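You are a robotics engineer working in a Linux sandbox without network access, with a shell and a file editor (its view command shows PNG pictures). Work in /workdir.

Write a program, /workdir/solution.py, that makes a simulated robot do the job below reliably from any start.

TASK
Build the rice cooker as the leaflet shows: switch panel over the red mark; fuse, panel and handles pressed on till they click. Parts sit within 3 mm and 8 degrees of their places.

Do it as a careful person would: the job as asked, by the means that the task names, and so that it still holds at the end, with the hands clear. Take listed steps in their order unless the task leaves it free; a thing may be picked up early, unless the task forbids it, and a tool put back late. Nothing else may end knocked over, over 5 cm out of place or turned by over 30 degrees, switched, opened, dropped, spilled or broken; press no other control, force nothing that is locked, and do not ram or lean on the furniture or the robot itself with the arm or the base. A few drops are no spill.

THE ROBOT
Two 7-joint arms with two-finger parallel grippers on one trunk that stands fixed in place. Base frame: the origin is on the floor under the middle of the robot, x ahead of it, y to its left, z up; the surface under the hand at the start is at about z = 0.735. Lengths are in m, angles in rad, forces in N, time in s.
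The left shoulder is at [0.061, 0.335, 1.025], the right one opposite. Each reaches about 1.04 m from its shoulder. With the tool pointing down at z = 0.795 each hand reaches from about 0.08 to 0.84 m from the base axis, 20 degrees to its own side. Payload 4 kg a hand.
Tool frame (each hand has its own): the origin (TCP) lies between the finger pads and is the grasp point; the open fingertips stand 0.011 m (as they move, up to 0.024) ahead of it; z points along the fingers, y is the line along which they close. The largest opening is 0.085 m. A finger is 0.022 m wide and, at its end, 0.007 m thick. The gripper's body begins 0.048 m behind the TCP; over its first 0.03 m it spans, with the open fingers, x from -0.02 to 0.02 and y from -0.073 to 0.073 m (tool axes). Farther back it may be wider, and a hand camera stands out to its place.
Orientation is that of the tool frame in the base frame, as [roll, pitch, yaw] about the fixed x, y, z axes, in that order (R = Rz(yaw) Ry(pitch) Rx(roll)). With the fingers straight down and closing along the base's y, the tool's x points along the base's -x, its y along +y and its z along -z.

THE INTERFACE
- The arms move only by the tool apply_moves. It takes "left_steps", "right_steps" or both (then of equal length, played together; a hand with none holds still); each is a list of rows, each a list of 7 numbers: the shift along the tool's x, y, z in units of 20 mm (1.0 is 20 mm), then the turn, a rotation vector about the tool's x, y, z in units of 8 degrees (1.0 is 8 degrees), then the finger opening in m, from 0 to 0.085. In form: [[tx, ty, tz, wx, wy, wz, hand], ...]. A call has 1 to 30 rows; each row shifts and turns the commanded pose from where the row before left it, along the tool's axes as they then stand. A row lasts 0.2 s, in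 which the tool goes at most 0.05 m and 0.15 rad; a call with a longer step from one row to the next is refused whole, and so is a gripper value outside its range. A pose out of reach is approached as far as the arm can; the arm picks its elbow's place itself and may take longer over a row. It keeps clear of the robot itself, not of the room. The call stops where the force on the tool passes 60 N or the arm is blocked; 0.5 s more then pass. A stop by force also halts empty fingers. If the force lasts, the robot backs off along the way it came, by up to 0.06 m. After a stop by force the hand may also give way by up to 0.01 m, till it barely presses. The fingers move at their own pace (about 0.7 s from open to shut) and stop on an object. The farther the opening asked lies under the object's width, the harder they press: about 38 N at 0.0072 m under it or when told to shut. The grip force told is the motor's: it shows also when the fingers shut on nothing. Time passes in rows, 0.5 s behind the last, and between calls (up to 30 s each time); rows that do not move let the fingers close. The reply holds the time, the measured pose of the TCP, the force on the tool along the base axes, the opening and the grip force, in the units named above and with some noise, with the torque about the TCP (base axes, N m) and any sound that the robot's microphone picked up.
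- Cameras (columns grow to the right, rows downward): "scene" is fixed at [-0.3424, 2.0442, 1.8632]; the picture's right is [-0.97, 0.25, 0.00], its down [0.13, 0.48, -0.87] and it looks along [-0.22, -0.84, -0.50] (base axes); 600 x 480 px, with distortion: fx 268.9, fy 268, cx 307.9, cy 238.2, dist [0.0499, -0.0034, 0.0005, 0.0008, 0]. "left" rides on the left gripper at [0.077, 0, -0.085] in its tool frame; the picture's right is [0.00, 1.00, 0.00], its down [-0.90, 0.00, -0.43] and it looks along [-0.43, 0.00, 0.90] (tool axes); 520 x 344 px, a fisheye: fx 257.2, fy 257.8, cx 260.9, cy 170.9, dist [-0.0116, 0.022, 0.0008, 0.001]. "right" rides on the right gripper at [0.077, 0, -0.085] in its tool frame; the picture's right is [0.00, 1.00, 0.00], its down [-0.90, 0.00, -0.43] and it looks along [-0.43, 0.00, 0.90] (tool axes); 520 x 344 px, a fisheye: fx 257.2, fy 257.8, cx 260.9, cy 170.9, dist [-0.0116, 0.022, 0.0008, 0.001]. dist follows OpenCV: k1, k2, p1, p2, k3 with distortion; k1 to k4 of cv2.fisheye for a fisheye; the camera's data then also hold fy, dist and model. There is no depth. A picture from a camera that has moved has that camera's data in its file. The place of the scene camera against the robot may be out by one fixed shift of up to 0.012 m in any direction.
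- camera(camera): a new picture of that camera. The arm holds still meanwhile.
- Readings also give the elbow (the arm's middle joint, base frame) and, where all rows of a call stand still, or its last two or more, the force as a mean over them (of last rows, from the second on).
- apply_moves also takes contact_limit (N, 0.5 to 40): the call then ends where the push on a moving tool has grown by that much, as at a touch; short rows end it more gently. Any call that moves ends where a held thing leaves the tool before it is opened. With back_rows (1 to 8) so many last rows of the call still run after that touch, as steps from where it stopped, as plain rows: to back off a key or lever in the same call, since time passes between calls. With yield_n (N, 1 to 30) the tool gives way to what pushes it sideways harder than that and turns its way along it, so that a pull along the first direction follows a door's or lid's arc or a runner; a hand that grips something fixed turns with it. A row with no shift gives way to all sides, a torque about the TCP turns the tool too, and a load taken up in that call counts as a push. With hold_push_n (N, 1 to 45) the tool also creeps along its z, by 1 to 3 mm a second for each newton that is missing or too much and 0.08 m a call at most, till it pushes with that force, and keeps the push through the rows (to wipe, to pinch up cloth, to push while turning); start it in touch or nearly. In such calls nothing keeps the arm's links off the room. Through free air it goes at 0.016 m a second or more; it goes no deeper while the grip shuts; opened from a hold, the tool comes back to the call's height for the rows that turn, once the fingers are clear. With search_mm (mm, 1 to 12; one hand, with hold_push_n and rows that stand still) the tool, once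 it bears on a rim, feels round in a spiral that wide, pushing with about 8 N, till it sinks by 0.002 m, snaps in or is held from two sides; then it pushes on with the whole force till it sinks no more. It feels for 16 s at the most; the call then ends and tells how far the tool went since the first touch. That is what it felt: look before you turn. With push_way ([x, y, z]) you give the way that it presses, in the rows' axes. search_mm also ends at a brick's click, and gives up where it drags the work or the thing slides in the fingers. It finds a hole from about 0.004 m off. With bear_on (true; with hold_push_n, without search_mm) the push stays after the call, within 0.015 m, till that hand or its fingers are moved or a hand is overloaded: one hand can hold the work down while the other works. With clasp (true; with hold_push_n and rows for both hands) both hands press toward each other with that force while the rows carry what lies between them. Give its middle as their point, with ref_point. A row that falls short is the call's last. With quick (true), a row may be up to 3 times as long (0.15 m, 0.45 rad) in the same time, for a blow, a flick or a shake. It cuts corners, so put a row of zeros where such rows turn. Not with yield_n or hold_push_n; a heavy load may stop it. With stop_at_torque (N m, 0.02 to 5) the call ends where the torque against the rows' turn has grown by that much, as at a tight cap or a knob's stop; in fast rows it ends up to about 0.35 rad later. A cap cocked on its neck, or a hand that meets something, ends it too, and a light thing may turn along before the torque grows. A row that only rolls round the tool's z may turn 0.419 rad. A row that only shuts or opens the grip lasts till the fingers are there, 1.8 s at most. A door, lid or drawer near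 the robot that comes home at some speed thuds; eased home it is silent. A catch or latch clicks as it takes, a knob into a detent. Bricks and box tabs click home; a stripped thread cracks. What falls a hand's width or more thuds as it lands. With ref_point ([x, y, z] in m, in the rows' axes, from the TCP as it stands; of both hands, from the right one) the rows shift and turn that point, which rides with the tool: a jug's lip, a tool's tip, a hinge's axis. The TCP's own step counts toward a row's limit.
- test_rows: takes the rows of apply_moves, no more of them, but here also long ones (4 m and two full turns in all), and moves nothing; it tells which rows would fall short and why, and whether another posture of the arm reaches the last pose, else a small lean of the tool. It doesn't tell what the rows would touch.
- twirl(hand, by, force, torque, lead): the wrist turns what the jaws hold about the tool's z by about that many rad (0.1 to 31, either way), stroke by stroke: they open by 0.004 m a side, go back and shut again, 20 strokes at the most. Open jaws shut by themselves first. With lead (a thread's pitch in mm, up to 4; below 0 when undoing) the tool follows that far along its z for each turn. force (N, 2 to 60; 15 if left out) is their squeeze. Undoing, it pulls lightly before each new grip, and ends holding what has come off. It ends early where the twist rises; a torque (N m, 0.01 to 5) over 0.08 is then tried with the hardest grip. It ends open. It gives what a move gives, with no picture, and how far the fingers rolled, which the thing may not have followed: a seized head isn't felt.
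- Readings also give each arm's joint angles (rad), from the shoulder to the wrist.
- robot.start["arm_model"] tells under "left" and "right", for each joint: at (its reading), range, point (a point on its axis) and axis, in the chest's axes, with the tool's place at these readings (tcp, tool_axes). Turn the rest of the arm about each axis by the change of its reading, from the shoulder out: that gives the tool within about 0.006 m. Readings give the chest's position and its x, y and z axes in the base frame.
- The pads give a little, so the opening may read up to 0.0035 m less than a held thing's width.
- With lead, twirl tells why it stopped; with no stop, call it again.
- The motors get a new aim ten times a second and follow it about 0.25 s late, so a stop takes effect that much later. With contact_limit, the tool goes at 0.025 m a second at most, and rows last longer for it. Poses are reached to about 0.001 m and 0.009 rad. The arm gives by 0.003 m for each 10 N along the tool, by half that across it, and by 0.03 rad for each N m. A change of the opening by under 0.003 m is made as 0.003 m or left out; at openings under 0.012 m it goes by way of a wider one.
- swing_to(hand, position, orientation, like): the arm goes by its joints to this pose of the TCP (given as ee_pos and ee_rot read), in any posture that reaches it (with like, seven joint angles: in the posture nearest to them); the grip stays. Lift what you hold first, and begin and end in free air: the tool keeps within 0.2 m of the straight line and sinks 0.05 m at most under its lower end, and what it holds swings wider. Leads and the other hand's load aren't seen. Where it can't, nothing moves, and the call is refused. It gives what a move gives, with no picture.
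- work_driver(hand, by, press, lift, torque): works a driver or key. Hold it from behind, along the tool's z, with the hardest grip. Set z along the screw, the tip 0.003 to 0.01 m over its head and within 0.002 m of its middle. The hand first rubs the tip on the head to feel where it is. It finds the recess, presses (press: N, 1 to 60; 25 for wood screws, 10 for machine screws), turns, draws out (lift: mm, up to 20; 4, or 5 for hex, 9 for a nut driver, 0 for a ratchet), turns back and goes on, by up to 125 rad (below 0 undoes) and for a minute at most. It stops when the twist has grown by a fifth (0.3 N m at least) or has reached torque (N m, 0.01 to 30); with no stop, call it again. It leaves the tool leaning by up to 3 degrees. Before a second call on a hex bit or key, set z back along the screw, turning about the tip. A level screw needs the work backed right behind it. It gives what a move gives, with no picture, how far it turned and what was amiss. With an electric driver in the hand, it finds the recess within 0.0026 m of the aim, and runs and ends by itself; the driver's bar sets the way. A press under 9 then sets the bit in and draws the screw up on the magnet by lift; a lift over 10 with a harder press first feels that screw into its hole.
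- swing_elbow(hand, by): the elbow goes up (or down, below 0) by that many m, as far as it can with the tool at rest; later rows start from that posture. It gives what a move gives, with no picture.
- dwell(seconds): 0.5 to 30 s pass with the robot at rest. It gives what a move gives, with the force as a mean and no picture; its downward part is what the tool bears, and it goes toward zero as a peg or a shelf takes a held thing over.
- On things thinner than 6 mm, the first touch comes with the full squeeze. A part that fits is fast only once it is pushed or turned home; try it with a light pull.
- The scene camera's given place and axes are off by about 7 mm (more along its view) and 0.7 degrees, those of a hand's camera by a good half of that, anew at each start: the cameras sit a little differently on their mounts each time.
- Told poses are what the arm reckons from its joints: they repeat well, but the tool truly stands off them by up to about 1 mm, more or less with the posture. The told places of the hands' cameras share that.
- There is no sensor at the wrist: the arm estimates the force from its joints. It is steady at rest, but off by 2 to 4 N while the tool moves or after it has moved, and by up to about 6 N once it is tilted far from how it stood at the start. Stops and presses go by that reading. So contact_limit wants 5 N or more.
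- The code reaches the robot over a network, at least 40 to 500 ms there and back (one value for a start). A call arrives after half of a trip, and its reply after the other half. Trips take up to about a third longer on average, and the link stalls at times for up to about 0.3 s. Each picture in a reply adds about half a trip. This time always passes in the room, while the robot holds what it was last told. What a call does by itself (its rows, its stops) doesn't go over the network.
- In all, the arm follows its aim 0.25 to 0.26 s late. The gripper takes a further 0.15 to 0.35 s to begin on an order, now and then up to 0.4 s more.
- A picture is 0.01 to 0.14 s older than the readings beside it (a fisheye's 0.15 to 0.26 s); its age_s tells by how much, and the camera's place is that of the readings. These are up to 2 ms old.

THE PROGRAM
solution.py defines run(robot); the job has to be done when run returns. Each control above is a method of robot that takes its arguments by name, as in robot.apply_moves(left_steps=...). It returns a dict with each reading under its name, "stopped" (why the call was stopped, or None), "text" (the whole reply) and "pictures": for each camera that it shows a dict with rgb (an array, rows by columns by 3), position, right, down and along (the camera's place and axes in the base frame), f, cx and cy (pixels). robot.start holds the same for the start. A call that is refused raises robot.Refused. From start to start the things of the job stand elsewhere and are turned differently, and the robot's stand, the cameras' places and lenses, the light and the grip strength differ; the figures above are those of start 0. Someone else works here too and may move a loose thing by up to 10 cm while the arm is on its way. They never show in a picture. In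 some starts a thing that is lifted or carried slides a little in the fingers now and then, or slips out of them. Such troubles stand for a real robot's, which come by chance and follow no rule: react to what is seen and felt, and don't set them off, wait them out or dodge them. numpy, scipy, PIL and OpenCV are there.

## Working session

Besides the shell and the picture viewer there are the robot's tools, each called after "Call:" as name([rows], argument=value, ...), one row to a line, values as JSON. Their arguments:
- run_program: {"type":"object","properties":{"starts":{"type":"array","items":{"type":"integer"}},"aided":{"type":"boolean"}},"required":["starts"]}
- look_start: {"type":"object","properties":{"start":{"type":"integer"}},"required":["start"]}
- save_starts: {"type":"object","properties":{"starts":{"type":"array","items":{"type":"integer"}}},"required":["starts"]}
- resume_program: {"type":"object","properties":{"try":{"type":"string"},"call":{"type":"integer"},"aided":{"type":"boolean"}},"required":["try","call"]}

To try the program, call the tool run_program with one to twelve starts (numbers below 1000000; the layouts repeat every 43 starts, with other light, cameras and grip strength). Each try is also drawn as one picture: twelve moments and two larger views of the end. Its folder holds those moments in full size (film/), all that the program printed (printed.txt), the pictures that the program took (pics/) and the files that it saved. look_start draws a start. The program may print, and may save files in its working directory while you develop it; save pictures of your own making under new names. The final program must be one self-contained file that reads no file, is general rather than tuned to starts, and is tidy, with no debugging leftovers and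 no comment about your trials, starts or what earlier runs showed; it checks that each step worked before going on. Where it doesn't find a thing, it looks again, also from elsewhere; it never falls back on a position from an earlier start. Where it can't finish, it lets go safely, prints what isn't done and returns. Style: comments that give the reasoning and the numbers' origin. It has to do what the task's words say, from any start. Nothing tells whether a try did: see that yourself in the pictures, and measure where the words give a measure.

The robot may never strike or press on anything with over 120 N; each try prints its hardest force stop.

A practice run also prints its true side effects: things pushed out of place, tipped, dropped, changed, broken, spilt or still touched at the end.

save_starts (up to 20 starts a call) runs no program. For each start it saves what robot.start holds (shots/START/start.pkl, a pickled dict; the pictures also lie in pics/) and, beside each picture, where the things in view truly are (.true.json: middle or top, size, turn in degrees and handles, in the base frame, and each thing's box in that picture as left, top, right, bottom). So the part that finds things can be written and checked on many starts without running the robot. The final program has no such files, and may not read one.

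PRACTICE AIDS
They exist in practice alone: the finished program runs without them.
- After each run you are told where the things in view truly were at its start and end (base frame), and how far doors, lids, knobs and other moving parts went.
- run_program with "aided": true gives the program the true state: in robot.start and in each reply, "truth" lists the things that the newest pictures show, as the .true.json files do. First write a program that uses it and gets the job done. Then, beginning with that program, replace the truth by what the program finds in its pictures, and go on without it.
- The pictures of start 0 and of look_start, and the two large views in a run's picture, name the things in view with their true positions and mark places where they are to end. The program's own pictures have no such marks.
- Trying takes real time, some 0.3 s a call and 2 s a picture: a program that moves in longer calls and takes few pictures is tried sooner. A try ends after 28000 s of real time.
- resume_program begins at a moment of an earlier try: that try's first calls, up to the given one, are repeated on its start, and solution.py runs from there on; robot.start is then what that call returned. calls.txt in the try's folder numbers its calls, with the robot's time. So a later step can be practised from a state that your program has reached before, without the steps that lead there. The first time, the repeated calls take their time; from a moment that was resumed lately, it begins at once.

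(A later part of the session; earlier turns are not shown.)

```bash
cd /workdir && cat src/p5_job.py
```

```text
# ---------------------------------------------------------------- the job

Step = namedtuple("Step", "kind host seat hover drop clicks")


def step(kind, host, x=0, y=0, z=0, degrees=0, hover=28, drop=0, clicks=False):
    """A part's seat in the frame of its host, from how far above it is lined up, and how far it
    has to slide down by itself because the fingers cannot follow (all in mm)."""
    return Step(kind, host, frame(np.array([x, y, z]) * MM, turn(degrees * DEG * Z)), hover * MM, drop * MM, clicks)


# The order of the leaflet.
STEPS = [
    *[step(POST, BASE, *pin, 8) for pin in PIN_CIRCLE],
    step(FUSE, BASE, *SOCKET, 8, clicks=True),
    step(LEVER, BASE, z=8, hover=32),
    step(SPRING, BASE, z=16),
    step(PLATE, BASE, z=19.7),
    step(SENSOR, PLATE, z=8.3, drop=5),
    step(SHELL, BASE, z=16, hover=40),
    *[step(HANDLE, SHELL, side * SIDE_BLADE, 0, SIDE_LEDGE + 2.3, 90, clicks=True) for side in (1, -1)],
    step(PANEL, SHELL, 0, -FRONT_BLADE, FRONT_LEDGE + 2, hover=32, clicks=True),
    step(POT, SHELL, z=23, hover=88, drop=8),
    step(LID, SHELL, z=105, hover=45),
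]

# Where the right hand looks from (x and y from the mat's middle in mm, heading in degrees);
# the left hand does so in mirror image. Every part shows in three or more pictures of a round.
LOOKOUTS = [[(-140, -195, 90), (10, 5, 90), (-70, -45, 180), (10, -175, 270)],
            [(-200, -100, 140), (-40, -230, 170), (70, -90, 225), (-150, -20, 250)]]
CLOSE = (5, 4, 3, 2, 1.5)                     # search widths in pixels for a close picture
GIVE = 0.9 * MM                               # of the pads, while they press a part on something
# Where a part is tried next if it stays on the rim of its seat, in mm along the tool's x and y.
TRIALS = [(0, 0), (0, 0), (-1.3, 0), (1.3, 0), (0, 1.2), (0, -1.2), (-2.6, 0), (2.6, 0)]
TRIES = 3                                     # for each step


def convincing(thing, fit):
    return fit.share > (0.35 if thing.kind is SPRING else 0.48)


class Job:
    def __init__(self, robot):
        self.robot = robot
        self.left, self.right = self.hands = [Hand(robot, side) for side in ("left", "right")]
        self.bench = Bench(find_mat([hand.shot for hand in self.hands]), self.hands)
        self.planner = Planner(self.bench)
        self.rounds = 0

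    def the(self, kind):
        return next(thing for thing in self.bench.things if thing.kind is kind)

    def around(self, thing):
        return self.bench.besides(thing) + self.bench.furniture

    # ------------------------------------------------------------ getting about

    def travel(self, hand, goal):
        # Near a joint's limit the robot can still help itself with its elbow.
        for spare in (SPARE, 0.05, -0.3):
            way = self.bench.way(hand, hand.aim, hand.angles, goal, max(hand.asked, hand.opening),
                                 hand.load, hand.hold, spare)
            if way:
                break
        else:
            raise Trouble(f"the {hand.side} hand has no clear way")
        for leg in way[0]:
            hand.play(leg)

    def park(self, hand):
        if apart(hand.aim, self.bench.home(hand))[0] > 10 * MM:
            self.travel(hand, self.bench.home(hand))

    def use(self, hand):
        """Only one hand is over the work at a time."""
        self.park(self.left if hand is self.right else self.right)

    # ------------------------------------------------------------ looking

    def look_around(self):
        shots = []
        for hand, side in ((self.right, 1), (self.left, -1)):
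            self.use(hand)
            hand.lift_elbow()
            hand.asked = OPEN
            for x, y, heading in LOOKOUTS[self.rounds % 2]:
                self.travel(hand, hand.chain.drawn_in(self.bench.above(x, side * y, 240, side * heading)))
                shots.append(hand.look())
        self.rounds += 1
        return shots

    def take_stock(self):
        """Look over the whole bench: drop what is no longer in its place, and find what is missing."""
        bench, middle = self.bench, self.bench.mat[:2, 3]
        shots = self.look_around()
        if self.rounds == 1:
            shots += [Shot(self.robot.start["pictures"][hand.side], hand.eye, OPEN) for hand in self.hands]
        bench.things = [thing for thing in bench.things
                        if thing.host or self.still_there(thing, nearest(shots, thing, 5))]
        area = Area(middle - 0.38, middle + (0.22, 0.38), 2.5 * MM)
        for kind in LARGE:
            if not any(thing.kind is kind for thing in bench.things):
                thing = next(candidates(kind, area, shots, self.around(None)))
                bench.things.append(thing)
                if self.rounds > 1:
                    find_heading(thing, shots, self.around(thing))
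                    settle(thing, shots, self.around(thing))
        if self.rounds == 1:
            calibrate(bench.things, shots, bench.furniture)
        area = Area(middle - 0.38, middle + (0.22, 0.38), 1.5 * MM)
        for kind, count in COUNTS.items():
            count -= sum(thing.kind is kind for thing in bench.things)
            if count:
                others = self.around(None)
                found = list(itertools.islice(candidates(kind, area, shots, others), count + 2))
                shares = {thing: settle(thing, nearest(shots, thing, 5), others, 3 * MM).share for thing in found}
                for thing in sorted(found, key=shares.get, reverse=True):
                    if count and not any(collide(thing, other) for other in bench.things):
                        bench.things.append(thing)
                        count -= 1
                        found_note(thing, shares[thing])  #dev

    def still_there(self, thing, shots):
        if thing.kind is BASE and any(other.host for other in self.bench.things):
            return True
        fit = settle(thing, shots, self.around(thing), 3 * MM, 3 * DEG)
        print("   still", thing.kind.name, np.round(fit, 2))  #dev
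        return convincing(thing, fit) and has_colour(thing, shots, self.around(thing))

    def check_loose_things(self, shot):
        """Someone may have moved a part into the hand's way; it is then missing from its place."""
        seen = []  #dev
        for thing in self.bench.things:
            points = carry(thing.pose, thing.kind.core)
            if (thing.host is None and np.linalg.norm(thing.middle - shot.place) < 0.25 + 2 * thing.kind.reach
                    and shot.shows(points, self.around(thing)).mean() > (0.4 if thing.kind in LARGE else 0.9)):
                fit = refine([copy.copy(thing)], [shot], self.around(thing), ON_BENCH / 2)
                seen.append(f"{thing.kind.name.split()[-1]} {fit.share:.2f}/{fit.count}")  #dev
                if fit.count > 30 and fit.share < 0.2:
                    raise Trouble(f"the {thing.kind.name} is not where it was")
        print("  check", ", ".join(x for x in seen if float(x.split()[1][:4]) < 0.6), f"({len(seen)})")  #dev

    def look_at(self, thing, normal):
        """A picture of the thing's face with this normal, as close and as square as can be; or None."""
        points = carry(thing.pose, thing.kind.core)
        views = [(unit(np.r_[polar(1, bearing), slope]), bearing * DEG, distance * MM + thing.kind.reach)
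                 for bearing in range(0, 360, 20) for slope in (0.85, 1.4) for distance in (115, 145, 180, 230)]
        hands = sorted(self.hands, key=lambda hand: np.linalg.norm(hand.aim[:3, 3] - thing.middle))
        for out, bearing, distance in sorted(views, key=lambda view: -view[0] @ normal / view[2]):
            for hand, twist, lean in itertools.product(hands, (0, 45, -45, 85, -85), (15, 0)):
                axes = tool_axes(bearing + twist * DEG, lean * DEG * unit(np.cross(Z, out)))
                tool = frame(thing.middle + distance * out - axes @ CAMERA, axes)
                if (out @ normal > 0.45 and hand.chain.leeway(tool) > 0
                        and hand.shot.imagined_at(tool, OPEN).shows(points, self.around(thing)).mean() > 0.95
                        and self.bench.gap(hand, [tool], hand_balls(OPEN)) > 10 * MM
                        and self.bench.way(hand, hand.aim, hand.angles, tool, OPEN)):
                    self.approach(hand, tool, OPEN)
                    return hand.look()
        return None

    def read_faces(self, thing):
        """Look at a block from the sides that may bear its marks until it is clear how it lies."""
        normals = [side * thing.pose[:3, :3] @ mark.normal for mark in thing.kind.marks for side in (1, -1)]
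        shots = []
        for normal in sorted(normals, key=lambda normal: (abs(normal[2]) > 0.5, normal[0])):
            shot = self.look_at(thing, normal)
            if shot:
                shots.append(shot)
                self.locate(thing, shots)
                lead = read_faces(thing, shots, self.around(thing))
                print("  faces", round(lead, 2), faces_truth(thing))  #dev
                if lead > 0.9:
                    thing.faces_known = True
                    return
        raise Trouble(f"the pictures do not show which way up the {thing.kind.name} lies")

    def locate(self, thing, shots):
        """Fit a loose thing to close pictures."""
        before = thing.pose
        fit = settle(thing, shots, self.around(thing), 8 * MM, 8 * DEG)
        note("loose", thing, fit, before, shots[-1])  #dev
        if not (convincing(thing, fit) and has_colour(thing, shots, self.around(thing))):
            thing.pose = before
            raise Trouble(f"the {thing.kind.name} is not where it was")

    def refit_host(self, host, shot):
        """Fit the part that takes the next one; all that is built so far goes along with it."""
        before, others = host.pose, self.around(host)
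        fit = refine([host], [shot], others, np.r_[2 * MM, 2 * MM, 0, 0, 0, 1 * DEG], reaches=CLOSE)
        if not convincing(host, fit):
            host.pose = before
            fit = settle(host, [shot], others, 12 * MM, 6 * DEG)
        note("host", host, fit, before, shot)  #dev
        if not convincing(host, fit):
            host.pose = before
            raise Trouble(f"the {host.kind.name} is not where it was")
        for thing in self.bench.besides(host):
            if thing.host or thing.kind is BASE:
                thing.pose = host.pose @ inverse(before) @ thing.pose

    def refit_load(self, hand, shot):
        """One picture hardly tells a shift along the tool's z from one along its x. A part slides
        down between the pads, if at all, so x is held closer unless the part is large."""
        thing, axes = hand.load, shot.tool[:3, :3]
        before = thing.pose = shot.tool @ hand.hold
        others = self.around(thing)
        doubt = (np.r_[1.5 * MM, 1 * MM, 2 * MM, 2 * DEG, 2 * DEG, 1 * DEG] if thing.kind in LARGE else
                 np.r_[0.15 * MM, 1 * MM, 2 * MM, 0.5 * DEG, 1 * DEG, 1 * DEG])
        fit = refine([thing], [shot], others, doubt, axes, reaches=CLOSE)
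        if not convincing(thing, fit):
            note("slid", thing, fit, before, shot, axes)  #dev
            thing.pose = before
            sweep(thing, [shot], others, {2: np.arange(-3, 13) * MM, 4: np.arange(-12, 13, 3) * DEG}, axes)
            fit = refine([thing], [shot], others, doubt + 1.5 * MM * np.eye(6)[0], axes, reaches=CLOSE)
        note("load", thing, fit, before, shot, axes)  #dev
        if not convincing(thing, fit):
            thing.pose = before
            raise Trouble(f"the {thing.kind.name} is not in the fingers as it was taken")
        hand.hold = inverse(shot.tool) @ thing.pose

    def check_seat(self, thing, shot):
        """See that a part that was just let go sits where it should."""
        self.refit_host(thing.host, shot)
        before = thing.pose
        fit = refine([thing], [shot], self.around(thing), np.r_[2 * MM, 2 * MM, 0, 0, 0, 0 if thing.kind.round else 3 * DEG], reaches=CLOSE)
        note("seat", thing, fit, before, shot)  #dev

    # ------------------------------------------------------------ taking and giving

    def approach(self, hand, goal, opening):
        """Bring an empty hand down to the goal, after a look from above."""
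        self.use(hand)
        hand.asked = opening
        self.travel(hand, hand.chain.drawn_in(raised(goal, max(BENCH_Z + OVER_ALL - goal[2, 3], 0))))
        self.check_loose_things(hand.look())
        self.travel(hand, goal)
        hand.play([hand.aim] * 2)

    def take(self, thing, hand, grip):
        self.approach(hand, raised(thing.pose @ grip.pose, HOVER), grip.opening)
        self.locate(thing, [hand.look()])
        pick = thing.pose @ grip.pose
        hand.ease_to(raised(pick, 30 * MM))
        hand.sink_to(pick[2, 3], 3 * MM)
        if hand.stopped:
            raise Trouble(f"the fingers met something over the {thing.kind.name}")
        hand.grip(grip.width - 8 * MM)
        if abs(hand.opening - grip.width) > 4 * MM:
            raise Trouble(f"the fingers did not close on the {thing.kind.name}")
        hand.load, hand.hold, self.origin = thing, inverse(hand.pose) @ raised(thing.pose, GIVE), thing.pose
        hand.ease_to(raised(pick, 20 * MM), 4 * MM)
        self.refit_load(hand, hand.look())

    def let_go(self, hand):
        thing, hand.load = hand.load, None
        hand.grip(hand.opening + thing.kind.release)
        hand.ease_to(raised(hand.aim, HOVER))
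        if self.bench.gap(hand, [hand.aim], hand_balls(OPEN), thing) > 5 * MM:
            hand.grip(OPEN)

    def lower(self, hand, goal):
        """Lower the load slowly, so that the parts' chamfers have time to guide it.
        Returns how far it stays above the goal."""
        height = (goal @ inverse(hand.hold))[2, 3]
        hand.sink_to(height - GIVE, 1.1 * MM)
        print("  lower", round((hand.pose[2, 3] - height) / MM, 1), bool(hand.stopped))  #dev
        return hand.pose[2, 3] - height

    def set_down(self, hand, goal):
        thing = hand.load
        self.travel(hand, raised(goal @ inverse(hand.hold), HOVER))
        hand.play([hand.aim] * 2)
        self.refit_load(hand, hand.look())
        hand.ease_to(raised(goal @ inverse(hand.hold), 10 * MM))
        self.lower(hand, goal)
        self.let_go(hand)
        thing.pose = goal
        self.locate(thing, [hand.look()])

    def seat(self, hand, step, host, seat):
        thing = hand.load

        def over_seat(height):
            return raised(host.pose @ seat @ inverse(hand.hold), step.drop + height)

        self.travel(hand, over_seat(step.hover))
        hand.clicked = False
        for trial in TRIALS:
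            hand.ease_to(over_seat(step.hover))
            shot = hand.look()
            self.refit_load(hand, shot)
            self.refit_host(host, shot)
            aside = hand.aim[:3, :2] @ trial * (MM, MM, 0)
            hand.ease_to(frame(aside) @ over_seat(step.hover - 8 * MM))
            # The shallowest seat, the fuse's, is 6 mm deep; the arm backs off a touch by 2 mm.
            if self.lower(hand, raised(host.pose @ seat, step.drop)) < 4.2 * MM:
                break
            hand.ease_to(raised(hand.aim, 10 * MM), 3 * MM)
        else:
            raise Trouble(f"the {thing.kind.name} does not go into its seat")
        if step.clicks:
            for force in (14, 18, 22, 27, 32, 38):
                if not hand.clicked:
                    hand.push(force)
                    print("  push", force, hand.clicked)  #dev
            if not hand.clicked:
                raise Trouble(f"the {thing.kind.name} does not click")
        self.let_go(hand)
        thing.pose, thing.host, thing.seat = host.pose @ seat, host, seat
        self.check_seat(thing, hand.look())

    def shift(self, move):
        tell(move, False)  #dev
        self.take(move.thing, move.hand, move.grip)
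        self.set_down(move.hand, move.goal)

    def make_way_for_shell(self, seat):
        """The shell in its seat may bar the way to a handle or the panel: fetch those forward now."""
        for thing in [thing for thing in self.bench.things if thing.kind in (HANDLE, PANEL)]:
            if not thing.faces_known:
                self.read_faces(thing)
            for _ in range(3):
                with supposing(self.the(SHELL), seat):
                    if self.planner.liftable(thing, ROOMY):
                        break
                move = next(self.planner.set_downs(thing, thing.pose[:3, :3]), None) or self.planner.clearing(thing)
                if move:
                    self.shift(move)

    def mount(self, step):
        host = self.the(step.host)
        if step.kind is SHELL:
            self.make_way_for_shell(host.pose @ step.seat)
        loose = [thing for thing in self.bench.things if thing.kind is step.kind and thing.host is None]
        if not loose:
            raise Trouble(f"the {step.kind.name} is not in sight")
        thing = min(loose, key=lambda thing: np.linalg.norm(thing.middle - carry(host.pose, step.seat[:3, 3])))
        for _ in range(8):
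            snapshot(self, step)  #dev
            for hand in self.hands:
                hand.lift_elbow()
            if not thing.faces_known:
                self.read_faces(thing)
            seats = [raised(host.pose @ step.seat @ alike, step.drop) for alike in step.kind.alike]
            move = self.planner.next_move(thing, seats, step.hover)
            if any(move.goal is seat for seat in seats):
                tell(move, True)  #dev
                seat = inverse(host.pose) @ raised(move.goal, -step.drop)
                self.take(thing, move.hand, move.grip)
                return self.seat(move.hand, step, host, seat)
            self.shift(move)
        raise Trouble(f"the {thing.kind.name} cannot be brought into position")

    def put_back(self, hand):
        """Return the load to where it was taken."""
        put = self.origin @ inverse(hand.hold)
        self.travel(hand, raised(put, HOVER))
        hand.load.pose = self.origin
        hand.sink_to(put[2, 3] - 3 * MM, 2 * MM)
        thing = hand.load
        self.let_go(hand)
        thing.pose = self.origin

    def recover(self):
        for hand in self.hands:
            if hand.load and hand.opening - hand.asked > 3 * MM:
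                self.put_back(hand)
            elif hand.load:
                self.bench.things.remove(hand.load)
                hand.load = None
        self.take_stock()

    def build(self, steps):
        for step in steps:
            built = sum(thing.host is not None for thing in self.bench.things)
            for _ in range(TRIES):
                try:
                    if sum(thing.host is not None for thing in self.bench.things) == built:
                        self.mount(step)
                    break
                except Trouble as trouble:
                    print(f"{trouble}: looking again")
                    self.recover()
            else:
                raise Trouble("gave up")


def run(robot):
    job = Job(robot)
    job.take_stock()
    job.build(STEPS)
    for hand in job.hands:
        job.park(hand)
```

```bash
cd /workdir && cat src/dev.py; cat f.py see.py lib.py dl.py t9.py; ls runs
```

```text
# ================================================================ development hooks (not in the final file)
import pickle, traceback, time
LOG = []
NOTES = []
NAMES = {'rice cooker base': BASE, 'ceramic post': POST, 'switch arm': LEVER, 'sensor spring': SPRING,
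         'heating plate': PLATE, 'pot sensor': SENSOR, 'rice cooker shell': SHELL, 'inner pot': POT,
         'rice cooker lid': LID, 'thermal fuse': FUSE, 'switch panel': PANEL, 'side handle': HANDLE}


class Spy:
    def __init__(self, robot):
        self._robot, self.start, self.Refused = robot, robot.start, robot.Refused
        self.calls = 0
        self.last = robot.start
        self.now = robot.start.get("time_s", 0)
        self.truth = robot.start.get("truth") or []
        LOG.append(("start", {}, robot.start))

    def __getattr__(self, name):
        def call(**kw):
            reply = getattr(self._robot, name)(**kw)
            self.calls += 1
            self.last = reply
            self.now = reply.get("time_s", self.now)
            if name == "camera":
                self.truth = reply.get("truth") or []
            LOG.append((name, kw, reply))
            extra = {k: v for k, v in reply.items() if k not in KNOWN and not k.startswith(("left", "right", "chest", "stopped in"))}
            why = reply.get("stopped") or ""
            if why and "changed by as much" not in why:
                extra["open"] = reply.get("left_opening"), reply.get("right_opening")
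            if "changed by as much as was asked" in why:
                why = ""
            if extra or why:
                print(f"    [{self.calls}] {name}", why, extra or "")
            return reply
        return call


KNOWN = {"stopped", "text", "time_s", "truth", "pictures", "taken"}


def against_truth(thing, axes=np.eye(3)):
    kind = thing.kind
    centre = carry(thing.pose, (kind.low + kind.high) / 2)
    same = [t for t in SPY.truth if NAMES.get(t["name"]) is kind]
    if not same:
        return ""
    t = min(same, key=lambda t: np.linalg.norm(t["centre"] - centre))
    return f"| t-e {np.round((t['centre'] - centre) @ axes / MM, 1)} tilt {t['tilt']}"


def faces_truth(thing):
    for t in SPY.truth:
        if NAMES.get(t["name"]) is thing.kind:
            axes = turn(t["yaw"] * DEG * Z) @ turn(t["tilt"] * DEG * X)
            return f"z agree {axes[:, 2] @ thing.pose[:3, 2]:.1f} y agree {axes[:, 1] @ thing.pose[:3, 1]:.1f}"


def found_note(thing, share):
    if JOB.rounds > 1 or share < 0.6:
        print(f"  found {thing.kind.name} {share:.2f}", np.round(thing.middle / MM), np.round(thing.pose[2, :3]))


def note(tag, thing, fit, before, shot, axes=np.eye(3)):
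    move = (thing.middle - carry(before, thing.kind.middle)) @ axes / MM
    twist = turn_vector(thing.pose[:3, :3] @ before[:3, :3].T) @ axes / DEG
    print(f"  [{SPY.calls}] {tag} {thing.kind.name.split()[-1]} {fit.share:.2f}/{fit.count} d{np.round(move, 1)} r{np.round(twist, 1)}",
          against_truth(thing, axes))
    NOTES.append((SPY.calls, tag, thing.kind.name, thing.pose, before, shot.eye.error,
                  [(t.kind.name, t.pose) for t in JOB.bench.things if t is not thing], shot.eye.gain, tuple(fit)))


def tell(move, final):
    thing = move.thing
    pick, put = thing.pose @ move.grip.pose, move.goal @ move.grip.pose
    (h0, l0), (h1, l1) = heading_and_lean(pick), heading_and_lean(put)
    print(f"[{SPY.calls}] t={SPY.now:.0f} {thing.kind.name} {'SEAT' if final else 'down'} {move.hand.side} w{move.grip.width / MM:.0f}",
          np.round(thing.middle / MM), f"h{h0 / DEG:.0f} l{np.linalg.norm(l0) / DEG:.0f} ->", np.round(move.goal[:3, 3] / MM),
          f"h{h1 / DEG:.0f} l{np.linalg.norm(l1) / DEG:.0f}")


SNAPS = {}
RESUME = None


def snapshot(job, step):
    things = job.bench.things
    SNAPS[SPY.calls] = dict(
        step=[s is step for s in STEPS].index(True), mat=job.bench.mat, start={k: v for k, v in FIRST.items() if k != "truth"}, rounds=job.rounds,
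        things=[(t.kind.name, t.pose, things.index(t.host) if t.host else None, t.seat, t.faces_known) for t in things],
        hands=[(h.aim, h.asked, h.eye.error, h.eye.gain, h.pose, h.angles, h.opening) for h in job.hands])


def restore(robot, snap):
    global JOB, FIRST
    FIRST = robot.start = snap["start"]
    job = Job(robot)
    kinds = {k.name: k for k in COUNTS}
    job.bench = Bench(snap["mat"], job.hands)
    job.planner = Planner(job.bench)
    job.rounds = snap["rounds"]
    job.bench.things[:] = [Thing(kinds[t[0]], t[1]) for t in snap["things"]]
    for thing, (_, _, host, seat, known) in zip(job.bench.things, snap["things"]):
        thing.host = None if host is None else job.bench.things[host]
        thing.seat, thing.faces_known = seat, known
    for h, values in zip(job.hands, snap["hands"]):
        h.aim, h.asked, h.eye.error, h.eye.gain, h.pose, h.angles, h.opening = values
    return job, STEPS[snap["step"]:]


def experiment(job, steps):
    job.build(steps)
    for hand in job.hands:
        job.park(hand)


_run = run
_init = Job.__init__


def _new_init(self, robot):
    global JOB
    JOB = self
    _init(self, robot)


Job.__init__ = _new_init


def run(robot):
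    global SPY
    global FIRST
    SPY = Spy(robot)
    FIRST = robot.start
    np.set_printoptions(precision=4, suppress=True, linewidth=200)
    import builtins
    out = open("dev.txt", "w")
    real = builtins.print
    globals()["print"] = lambda *a, **k: (real(*a, **k, file=out), out.flush())
    try:
        if RESUME:
            SPY.calls = RESUME[1]
            experiment(*restore(SPY, pickle.load(open(f"/workdir/runs/{RESUME[0]}/snaps.pkl", "rb"))[RESUME[1]]))
        else:
            _run(SPY)
    except Exception:
        print(traceback.format_exc())
        real(traceback.format_exc()[-200:])
    real("end", SPY.calls, SPY.now)
    with open("log.pkl", "wb") as f:
        pickle.dump(LOG, f)
    with open("notes.pkl", "wb") as f:
        pickle.dump(NOTES, f)
    with open("snaps.pkl", "wb") as f:
        pickle.dump(SNAPS, f)
import sys,re,glob
# odd lines of a run's logs
for a in sys.argv[1:]:
  run,_,st=a.partition(':')
  for d in sorted(glob.glob(f'/workdir/runs/{int(run):03d}_start{st or "*"}')):
    print('=====',d.split('/')[-1]); head=None; tb=False
    for l in open(d+'/dev.txt'):
        l=l.rstrip(); show=False
        if l.startswith('['): head=l; continue
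        if l.startswith('Traceback'): tb=True
        if tb:
            if l and not l.startswith(' ') and 'Traceback' not in l: print(l[:200])
            continue
        m=re.match(r'\s+\[\d+\] (\w+) (\w+) ([\d.]+)/(\d+) d\[([^\]]*)\] r\[([^\]]*)\]',l)
        if m:
            d3=[abs(float(x)) for x in m[5].split()]; r3=[abs(float(x)) for x in m[6].split()]
            show=float(m[3])<(.4 if m[2]=='spring' else .53) or int(m[4])<25 or max(d3)>(3.5 if m[1]=='loose' else 2.4 if m[1]!='seat' else 1.6) or max(r3)>4
        elif l.startswith('  lower'): show=not -1.5<float(l.split()[1])<3.4
        elif l.startswith('  check'): show=bool(re.search(r' 0\.[0-3]',l))
        elif l.startswith('   still'): show=bool(re.search(r'\[ *0\.[0-4]',l))
        elif l.startswith('  push'): show=int(l.split()[1])>=27
        elif l.startswith('  faces'): show='z agree 1.0' not in l or float(l.split()[1])<.9
        elif l.startswith('    mark') or "{'heard': 'snap'}" in l: show=False
        else: show=True
        if show:
            if head: print(head[:130]); head=None
            print(l[:230])
from dl import *
import sys,functools
@functools.cache
def get(run,st): return load(run,st),notes(run,st)
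def scene(run,st,call,tag=None):
    (L,shots),N=get(run,st)
    n=[n for n in N if n[0]==call and (tag is None or n[1]==tag)][-1]
    s=shot_at(shots,call);s.eye=Eye();s.eye.error=n[5];s.eye.gain=n[7]
    return s,Thing(KINDS[n[2]],n[3]),[Thing(KINDS[a],p) for a,p in n[6]],n
def view(s,th,others,size=420,dots=True,gamma=.8):
    e=s.edges_of(th,others)
    allp=s.project(carry(th.pose,th.kind.skin));allp=np.clip(allp,0,[520,344])
    c=(allp.min(0)+allp.max(0))/2;half=max(28,(allp.max(0)-allp.min(0)).max()/2*1.15+6);scale=size/2/half
    M=np.array([[scale,0,size/2-scale*c[0]],[0,scale,size/2-scale*c[1]]])
    im=cv2.warpAffine((255*(s.rgb[...,::-1]/255)**gamma).astype(np.uint8),M,(size,size),flags=cv2.INTER_CUBIC)
    if len(e) and dots:
        px,nm=s.outline(th.pose,e);off,stg=snap(s.tones(th.kind),px,nm,e[:,6],1.5)
        for p,o,g in zip(px,off,stg):
            col=(0,255,0) if abs(o)<.8 and g>FAINT else (0,0,255) if g<=FAINT else (255,0,255)
            cv2.circle(im,tuple(np.round((M@[*p,1])*16).astype(int)),20,col,-1,cv2.LINE_AA,4)
    return im
if __name__=='__main__':
    ims=[]
    for a in sys.argv[1:]:
        run,st,call,*tag=a.split(':')
        s,th,others,n=scene(int(run),int(st),int(call),*tag)
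        im=view(s,th,others);cv2.putText(im,f"{a} {n[8][0]:.2f}",(4,14),0,.5,(0,255,255));ims.append(im)
    cv2.imwrite('v/a.png',mont(ims,4))
import os
for _p in ['p0_head','p1_shapes','p2_vision','p2b_find','p3_arm','p4_plan','p5_job']:
    _f=f'/workdir/src/{_p}.py'
    if os.path.exists(_f): exec(compile(open(_f).read(),_f,'exec'))
from lib import *
import pickle,glob,time
from mont import mont
np.set_printoptions(precision=4,suppress=True,linewidth=200)
def load(run,start='*'):
    d=glob.glob(f'/workdir/runs/{run:03d}_start{start}')[0]
    L=pickle.load(open(d+'/log.pkl','rb'))
    eyes={'left':Eye(),'right':Eye()};shots=[];last=None
    for i,(n,k,r) in enumerate(L):
        if 'left_opening' in r: last=r
        for h in('left','right'):
            if h in r.get('pictures',{}):
                s=Shot(r['pictures'][h],eyes[h],last[h+'_opening']);s.side=h;s.truth=r.get('truth');s.call=i;shots.append(s)
    return L,shots
NAMES={'rice cooker base':BASE,'ceramic post':POST,'switch arm':LEVER,'sensor spring':SPRING,'heating plate':PLATE,'pot sensor':SENSOR,'rice cooker shell':SHELL,'inner pot':POT,'rice cooker lid':LID,'thermal fuse':FUSE,'switch panel':PANEL,'side handle':HANDLE}
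def truths(shots):
    out=[]
    for s in shots:
        for t in s.truth or []:
            if t['name'] in NAMES and not any(o['name']==t['name'] and np.linalg.norm(np.subtract(o['centre'],t['centre']))<.01 for o in out): out.append(t)
    return out
def draw(shot,things,scale=2,others=None,col=(0,255,0)):
    im=cv2.resize(shot.rgb[...,::-1],None,fx=scale,fy=scale,interpolation=cv2.INTER_CUBIC)
    for t in things:
        e=shot.edges_of(t,[o for o in (others or things) if o is not t])
        if len(e):
            for p in shot.project(carry(t.pose,e[:,:3])):
                cv2.circle(im,tuple(np.round(((p+.5)*scale-.5)*16).astype(int)),10,col,-1,cv2.LINE_AA,4)
    return im

SURVEYS=[(9,2)]+[(10,s) for s in (0,3,4,5,14,15,17,18)]
def from_truth(t):
    k=NAMES[t['name']];yaw=t['yaw']*DEG;c=np.array(t['centre'])
    if k is HANDLE: yaw+=np.pi/2
    rest=turn(np.pi/2*X) if t['tilt']>45 else np.eye(3)
    ax=turn(yaw*Z)@rest
    return Thing(k,frame(c-ax@((k.low+k.high)/2),ax))
def on_bench(t):
    t.pose[2,3]+=BENCH_Z-carry(t.pose,t.kind.skin)[:,2].min();return t
def err(th,T):
    t=min((t for t in T if t.kind is th.kind),key=lambda t:np.linalg.norm(t.middle-th.middle))
    a=min(apart(t.pose@s,th.pose)[1] for s in th.kind.alike)/DEG
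    return (th.middle-t.middle)/MM,a
def old(run,eyes):
    log,_=pickle.load(open(f'/workdir/runs/{run:03d}_start0/log.pkl','rb'));out=[]
    for name,cam,pic,rd,tr in log:
        s=Shot(pic,eyes[cam],rd[cam+'_opening']);s.name=name;s.side=cam;s.truth=tr;out.append(s)
    return out
def crop(shot,things,centre,half=70,scale=4,others=None,gamma=1,dots=True):
    c=shot.project(np.array(centre)); x0,y0=int(c[0])-half,int(c[1])-half
    M=np.array([[scale,0,-scale*x0+(scale-1)/2],[0,scale,-scale*y0+(scale-1)/2]],float)
    im=cv2.warpAffine((255*(shot.rgb[...,::-1]/255)**gamma).astype(np.uint8),M,(2*half*scale,)*2,flags=cv2.INTER_CUBIC)
    for t in things if dots else []:
        e=shot.edges_of(t,[o for o in (others or things) if o is not t])
        if len(e):
            for p in shot.project(carry(t.pose,e[:,:3])):
                cv2.circle(im,tuple(np.round((M@[*p,1])*16).astype(int)),14,(0,255,0),-1,cv2.LINE_AA,4)
    return im
KINDS={k.name:k for k in COUNTS}
def notes(run,start='*'):
    d=glob.glob(f'/workdir/runs/{run:03d}_start{start}')[0]
    return pickle.load(open(d+'/notes.pkl','rb'))
def shot_at(shots,call): return next(s for s in shots if s.call==call)
def tr(s,name): return [(t['centre'],t['yaw'],t['tilt'],t['foot_top_z']) for t in s.truth if name in t['name']]
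from dl import *
import sys
# true displacement in the tool frame between the looks of one carry
for a in sys.argv[1:]:
  run,_,st=a.partition(':')
  for d in sorted(glob.glob(f'/workdir/runs/{int(run):03d}_start{st or "*"}')):
    st=int(d.split('start')[1]);L,shots=load(int(run),st);N=notes(int(run),st);ref=None;n_c=0
    for i,n in enumerate(N):
        if n[1] not in('loose','load'): continue
        k=KINDS[n[2]];s=shot_at(shots,n[0]);c=carry(n[3],(k.low+k.high)/2)
        same=[t for t in s.truth if NAMES.get(t['name']) is k]
        if not same: continue
        t=min(same,key=lambda t:np.linalg.norm(t['centre']-c))
        if n[1]=='loose':
            g=next((j for j in range(n[0],len(L)) if L[j][0]=='apply_moves' and L[j][2][s.side+'_grip_force']>10),None)
            if g is None: continue
            r=L[g][2];tool=frame(r[s.side+'_ee_pos'],Rotation.from_euler('xyz',r[s.side+'_ee_rot']).as_matrix())
            ref=(carry(inverse(tool),np.array(t['centre'])+GIVE*Z),t['yaw']-heading_and_lean(tool)[0]/DEG,t['tilt']);n_c+=1;continue
        now=carry(inverse(s.tool),np.array(t['centre']));dd=(now-ref[0])/MM
        if np.linalg.norm(dd)>2.2: print(st,n[0],k.name,'shift',np.round(dd,1),'gravity',np.round(-s.tool[2,:3],2),'dyaw',round((t['yaw']-heading_and_lean(s.tool)[0]/DEG-ref[1]+180)%360-180),'tilt',ref[2],t['tilt'])
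    print('start',st,n_c,'looks')
002_start1
003_start0
004_start0
005_start0
006_start0
007_start0
008_start2
009_start2
010_start0
010_start14
010_start15
010_start17
010_start18
010_start3
010_start4
010_start5
011_start0
012_start0
013_start0
014_start0
015_start0
016_start0
016_start1
017_start1
017_start2
017_start3
017_start4
017_start5
017_start6
```

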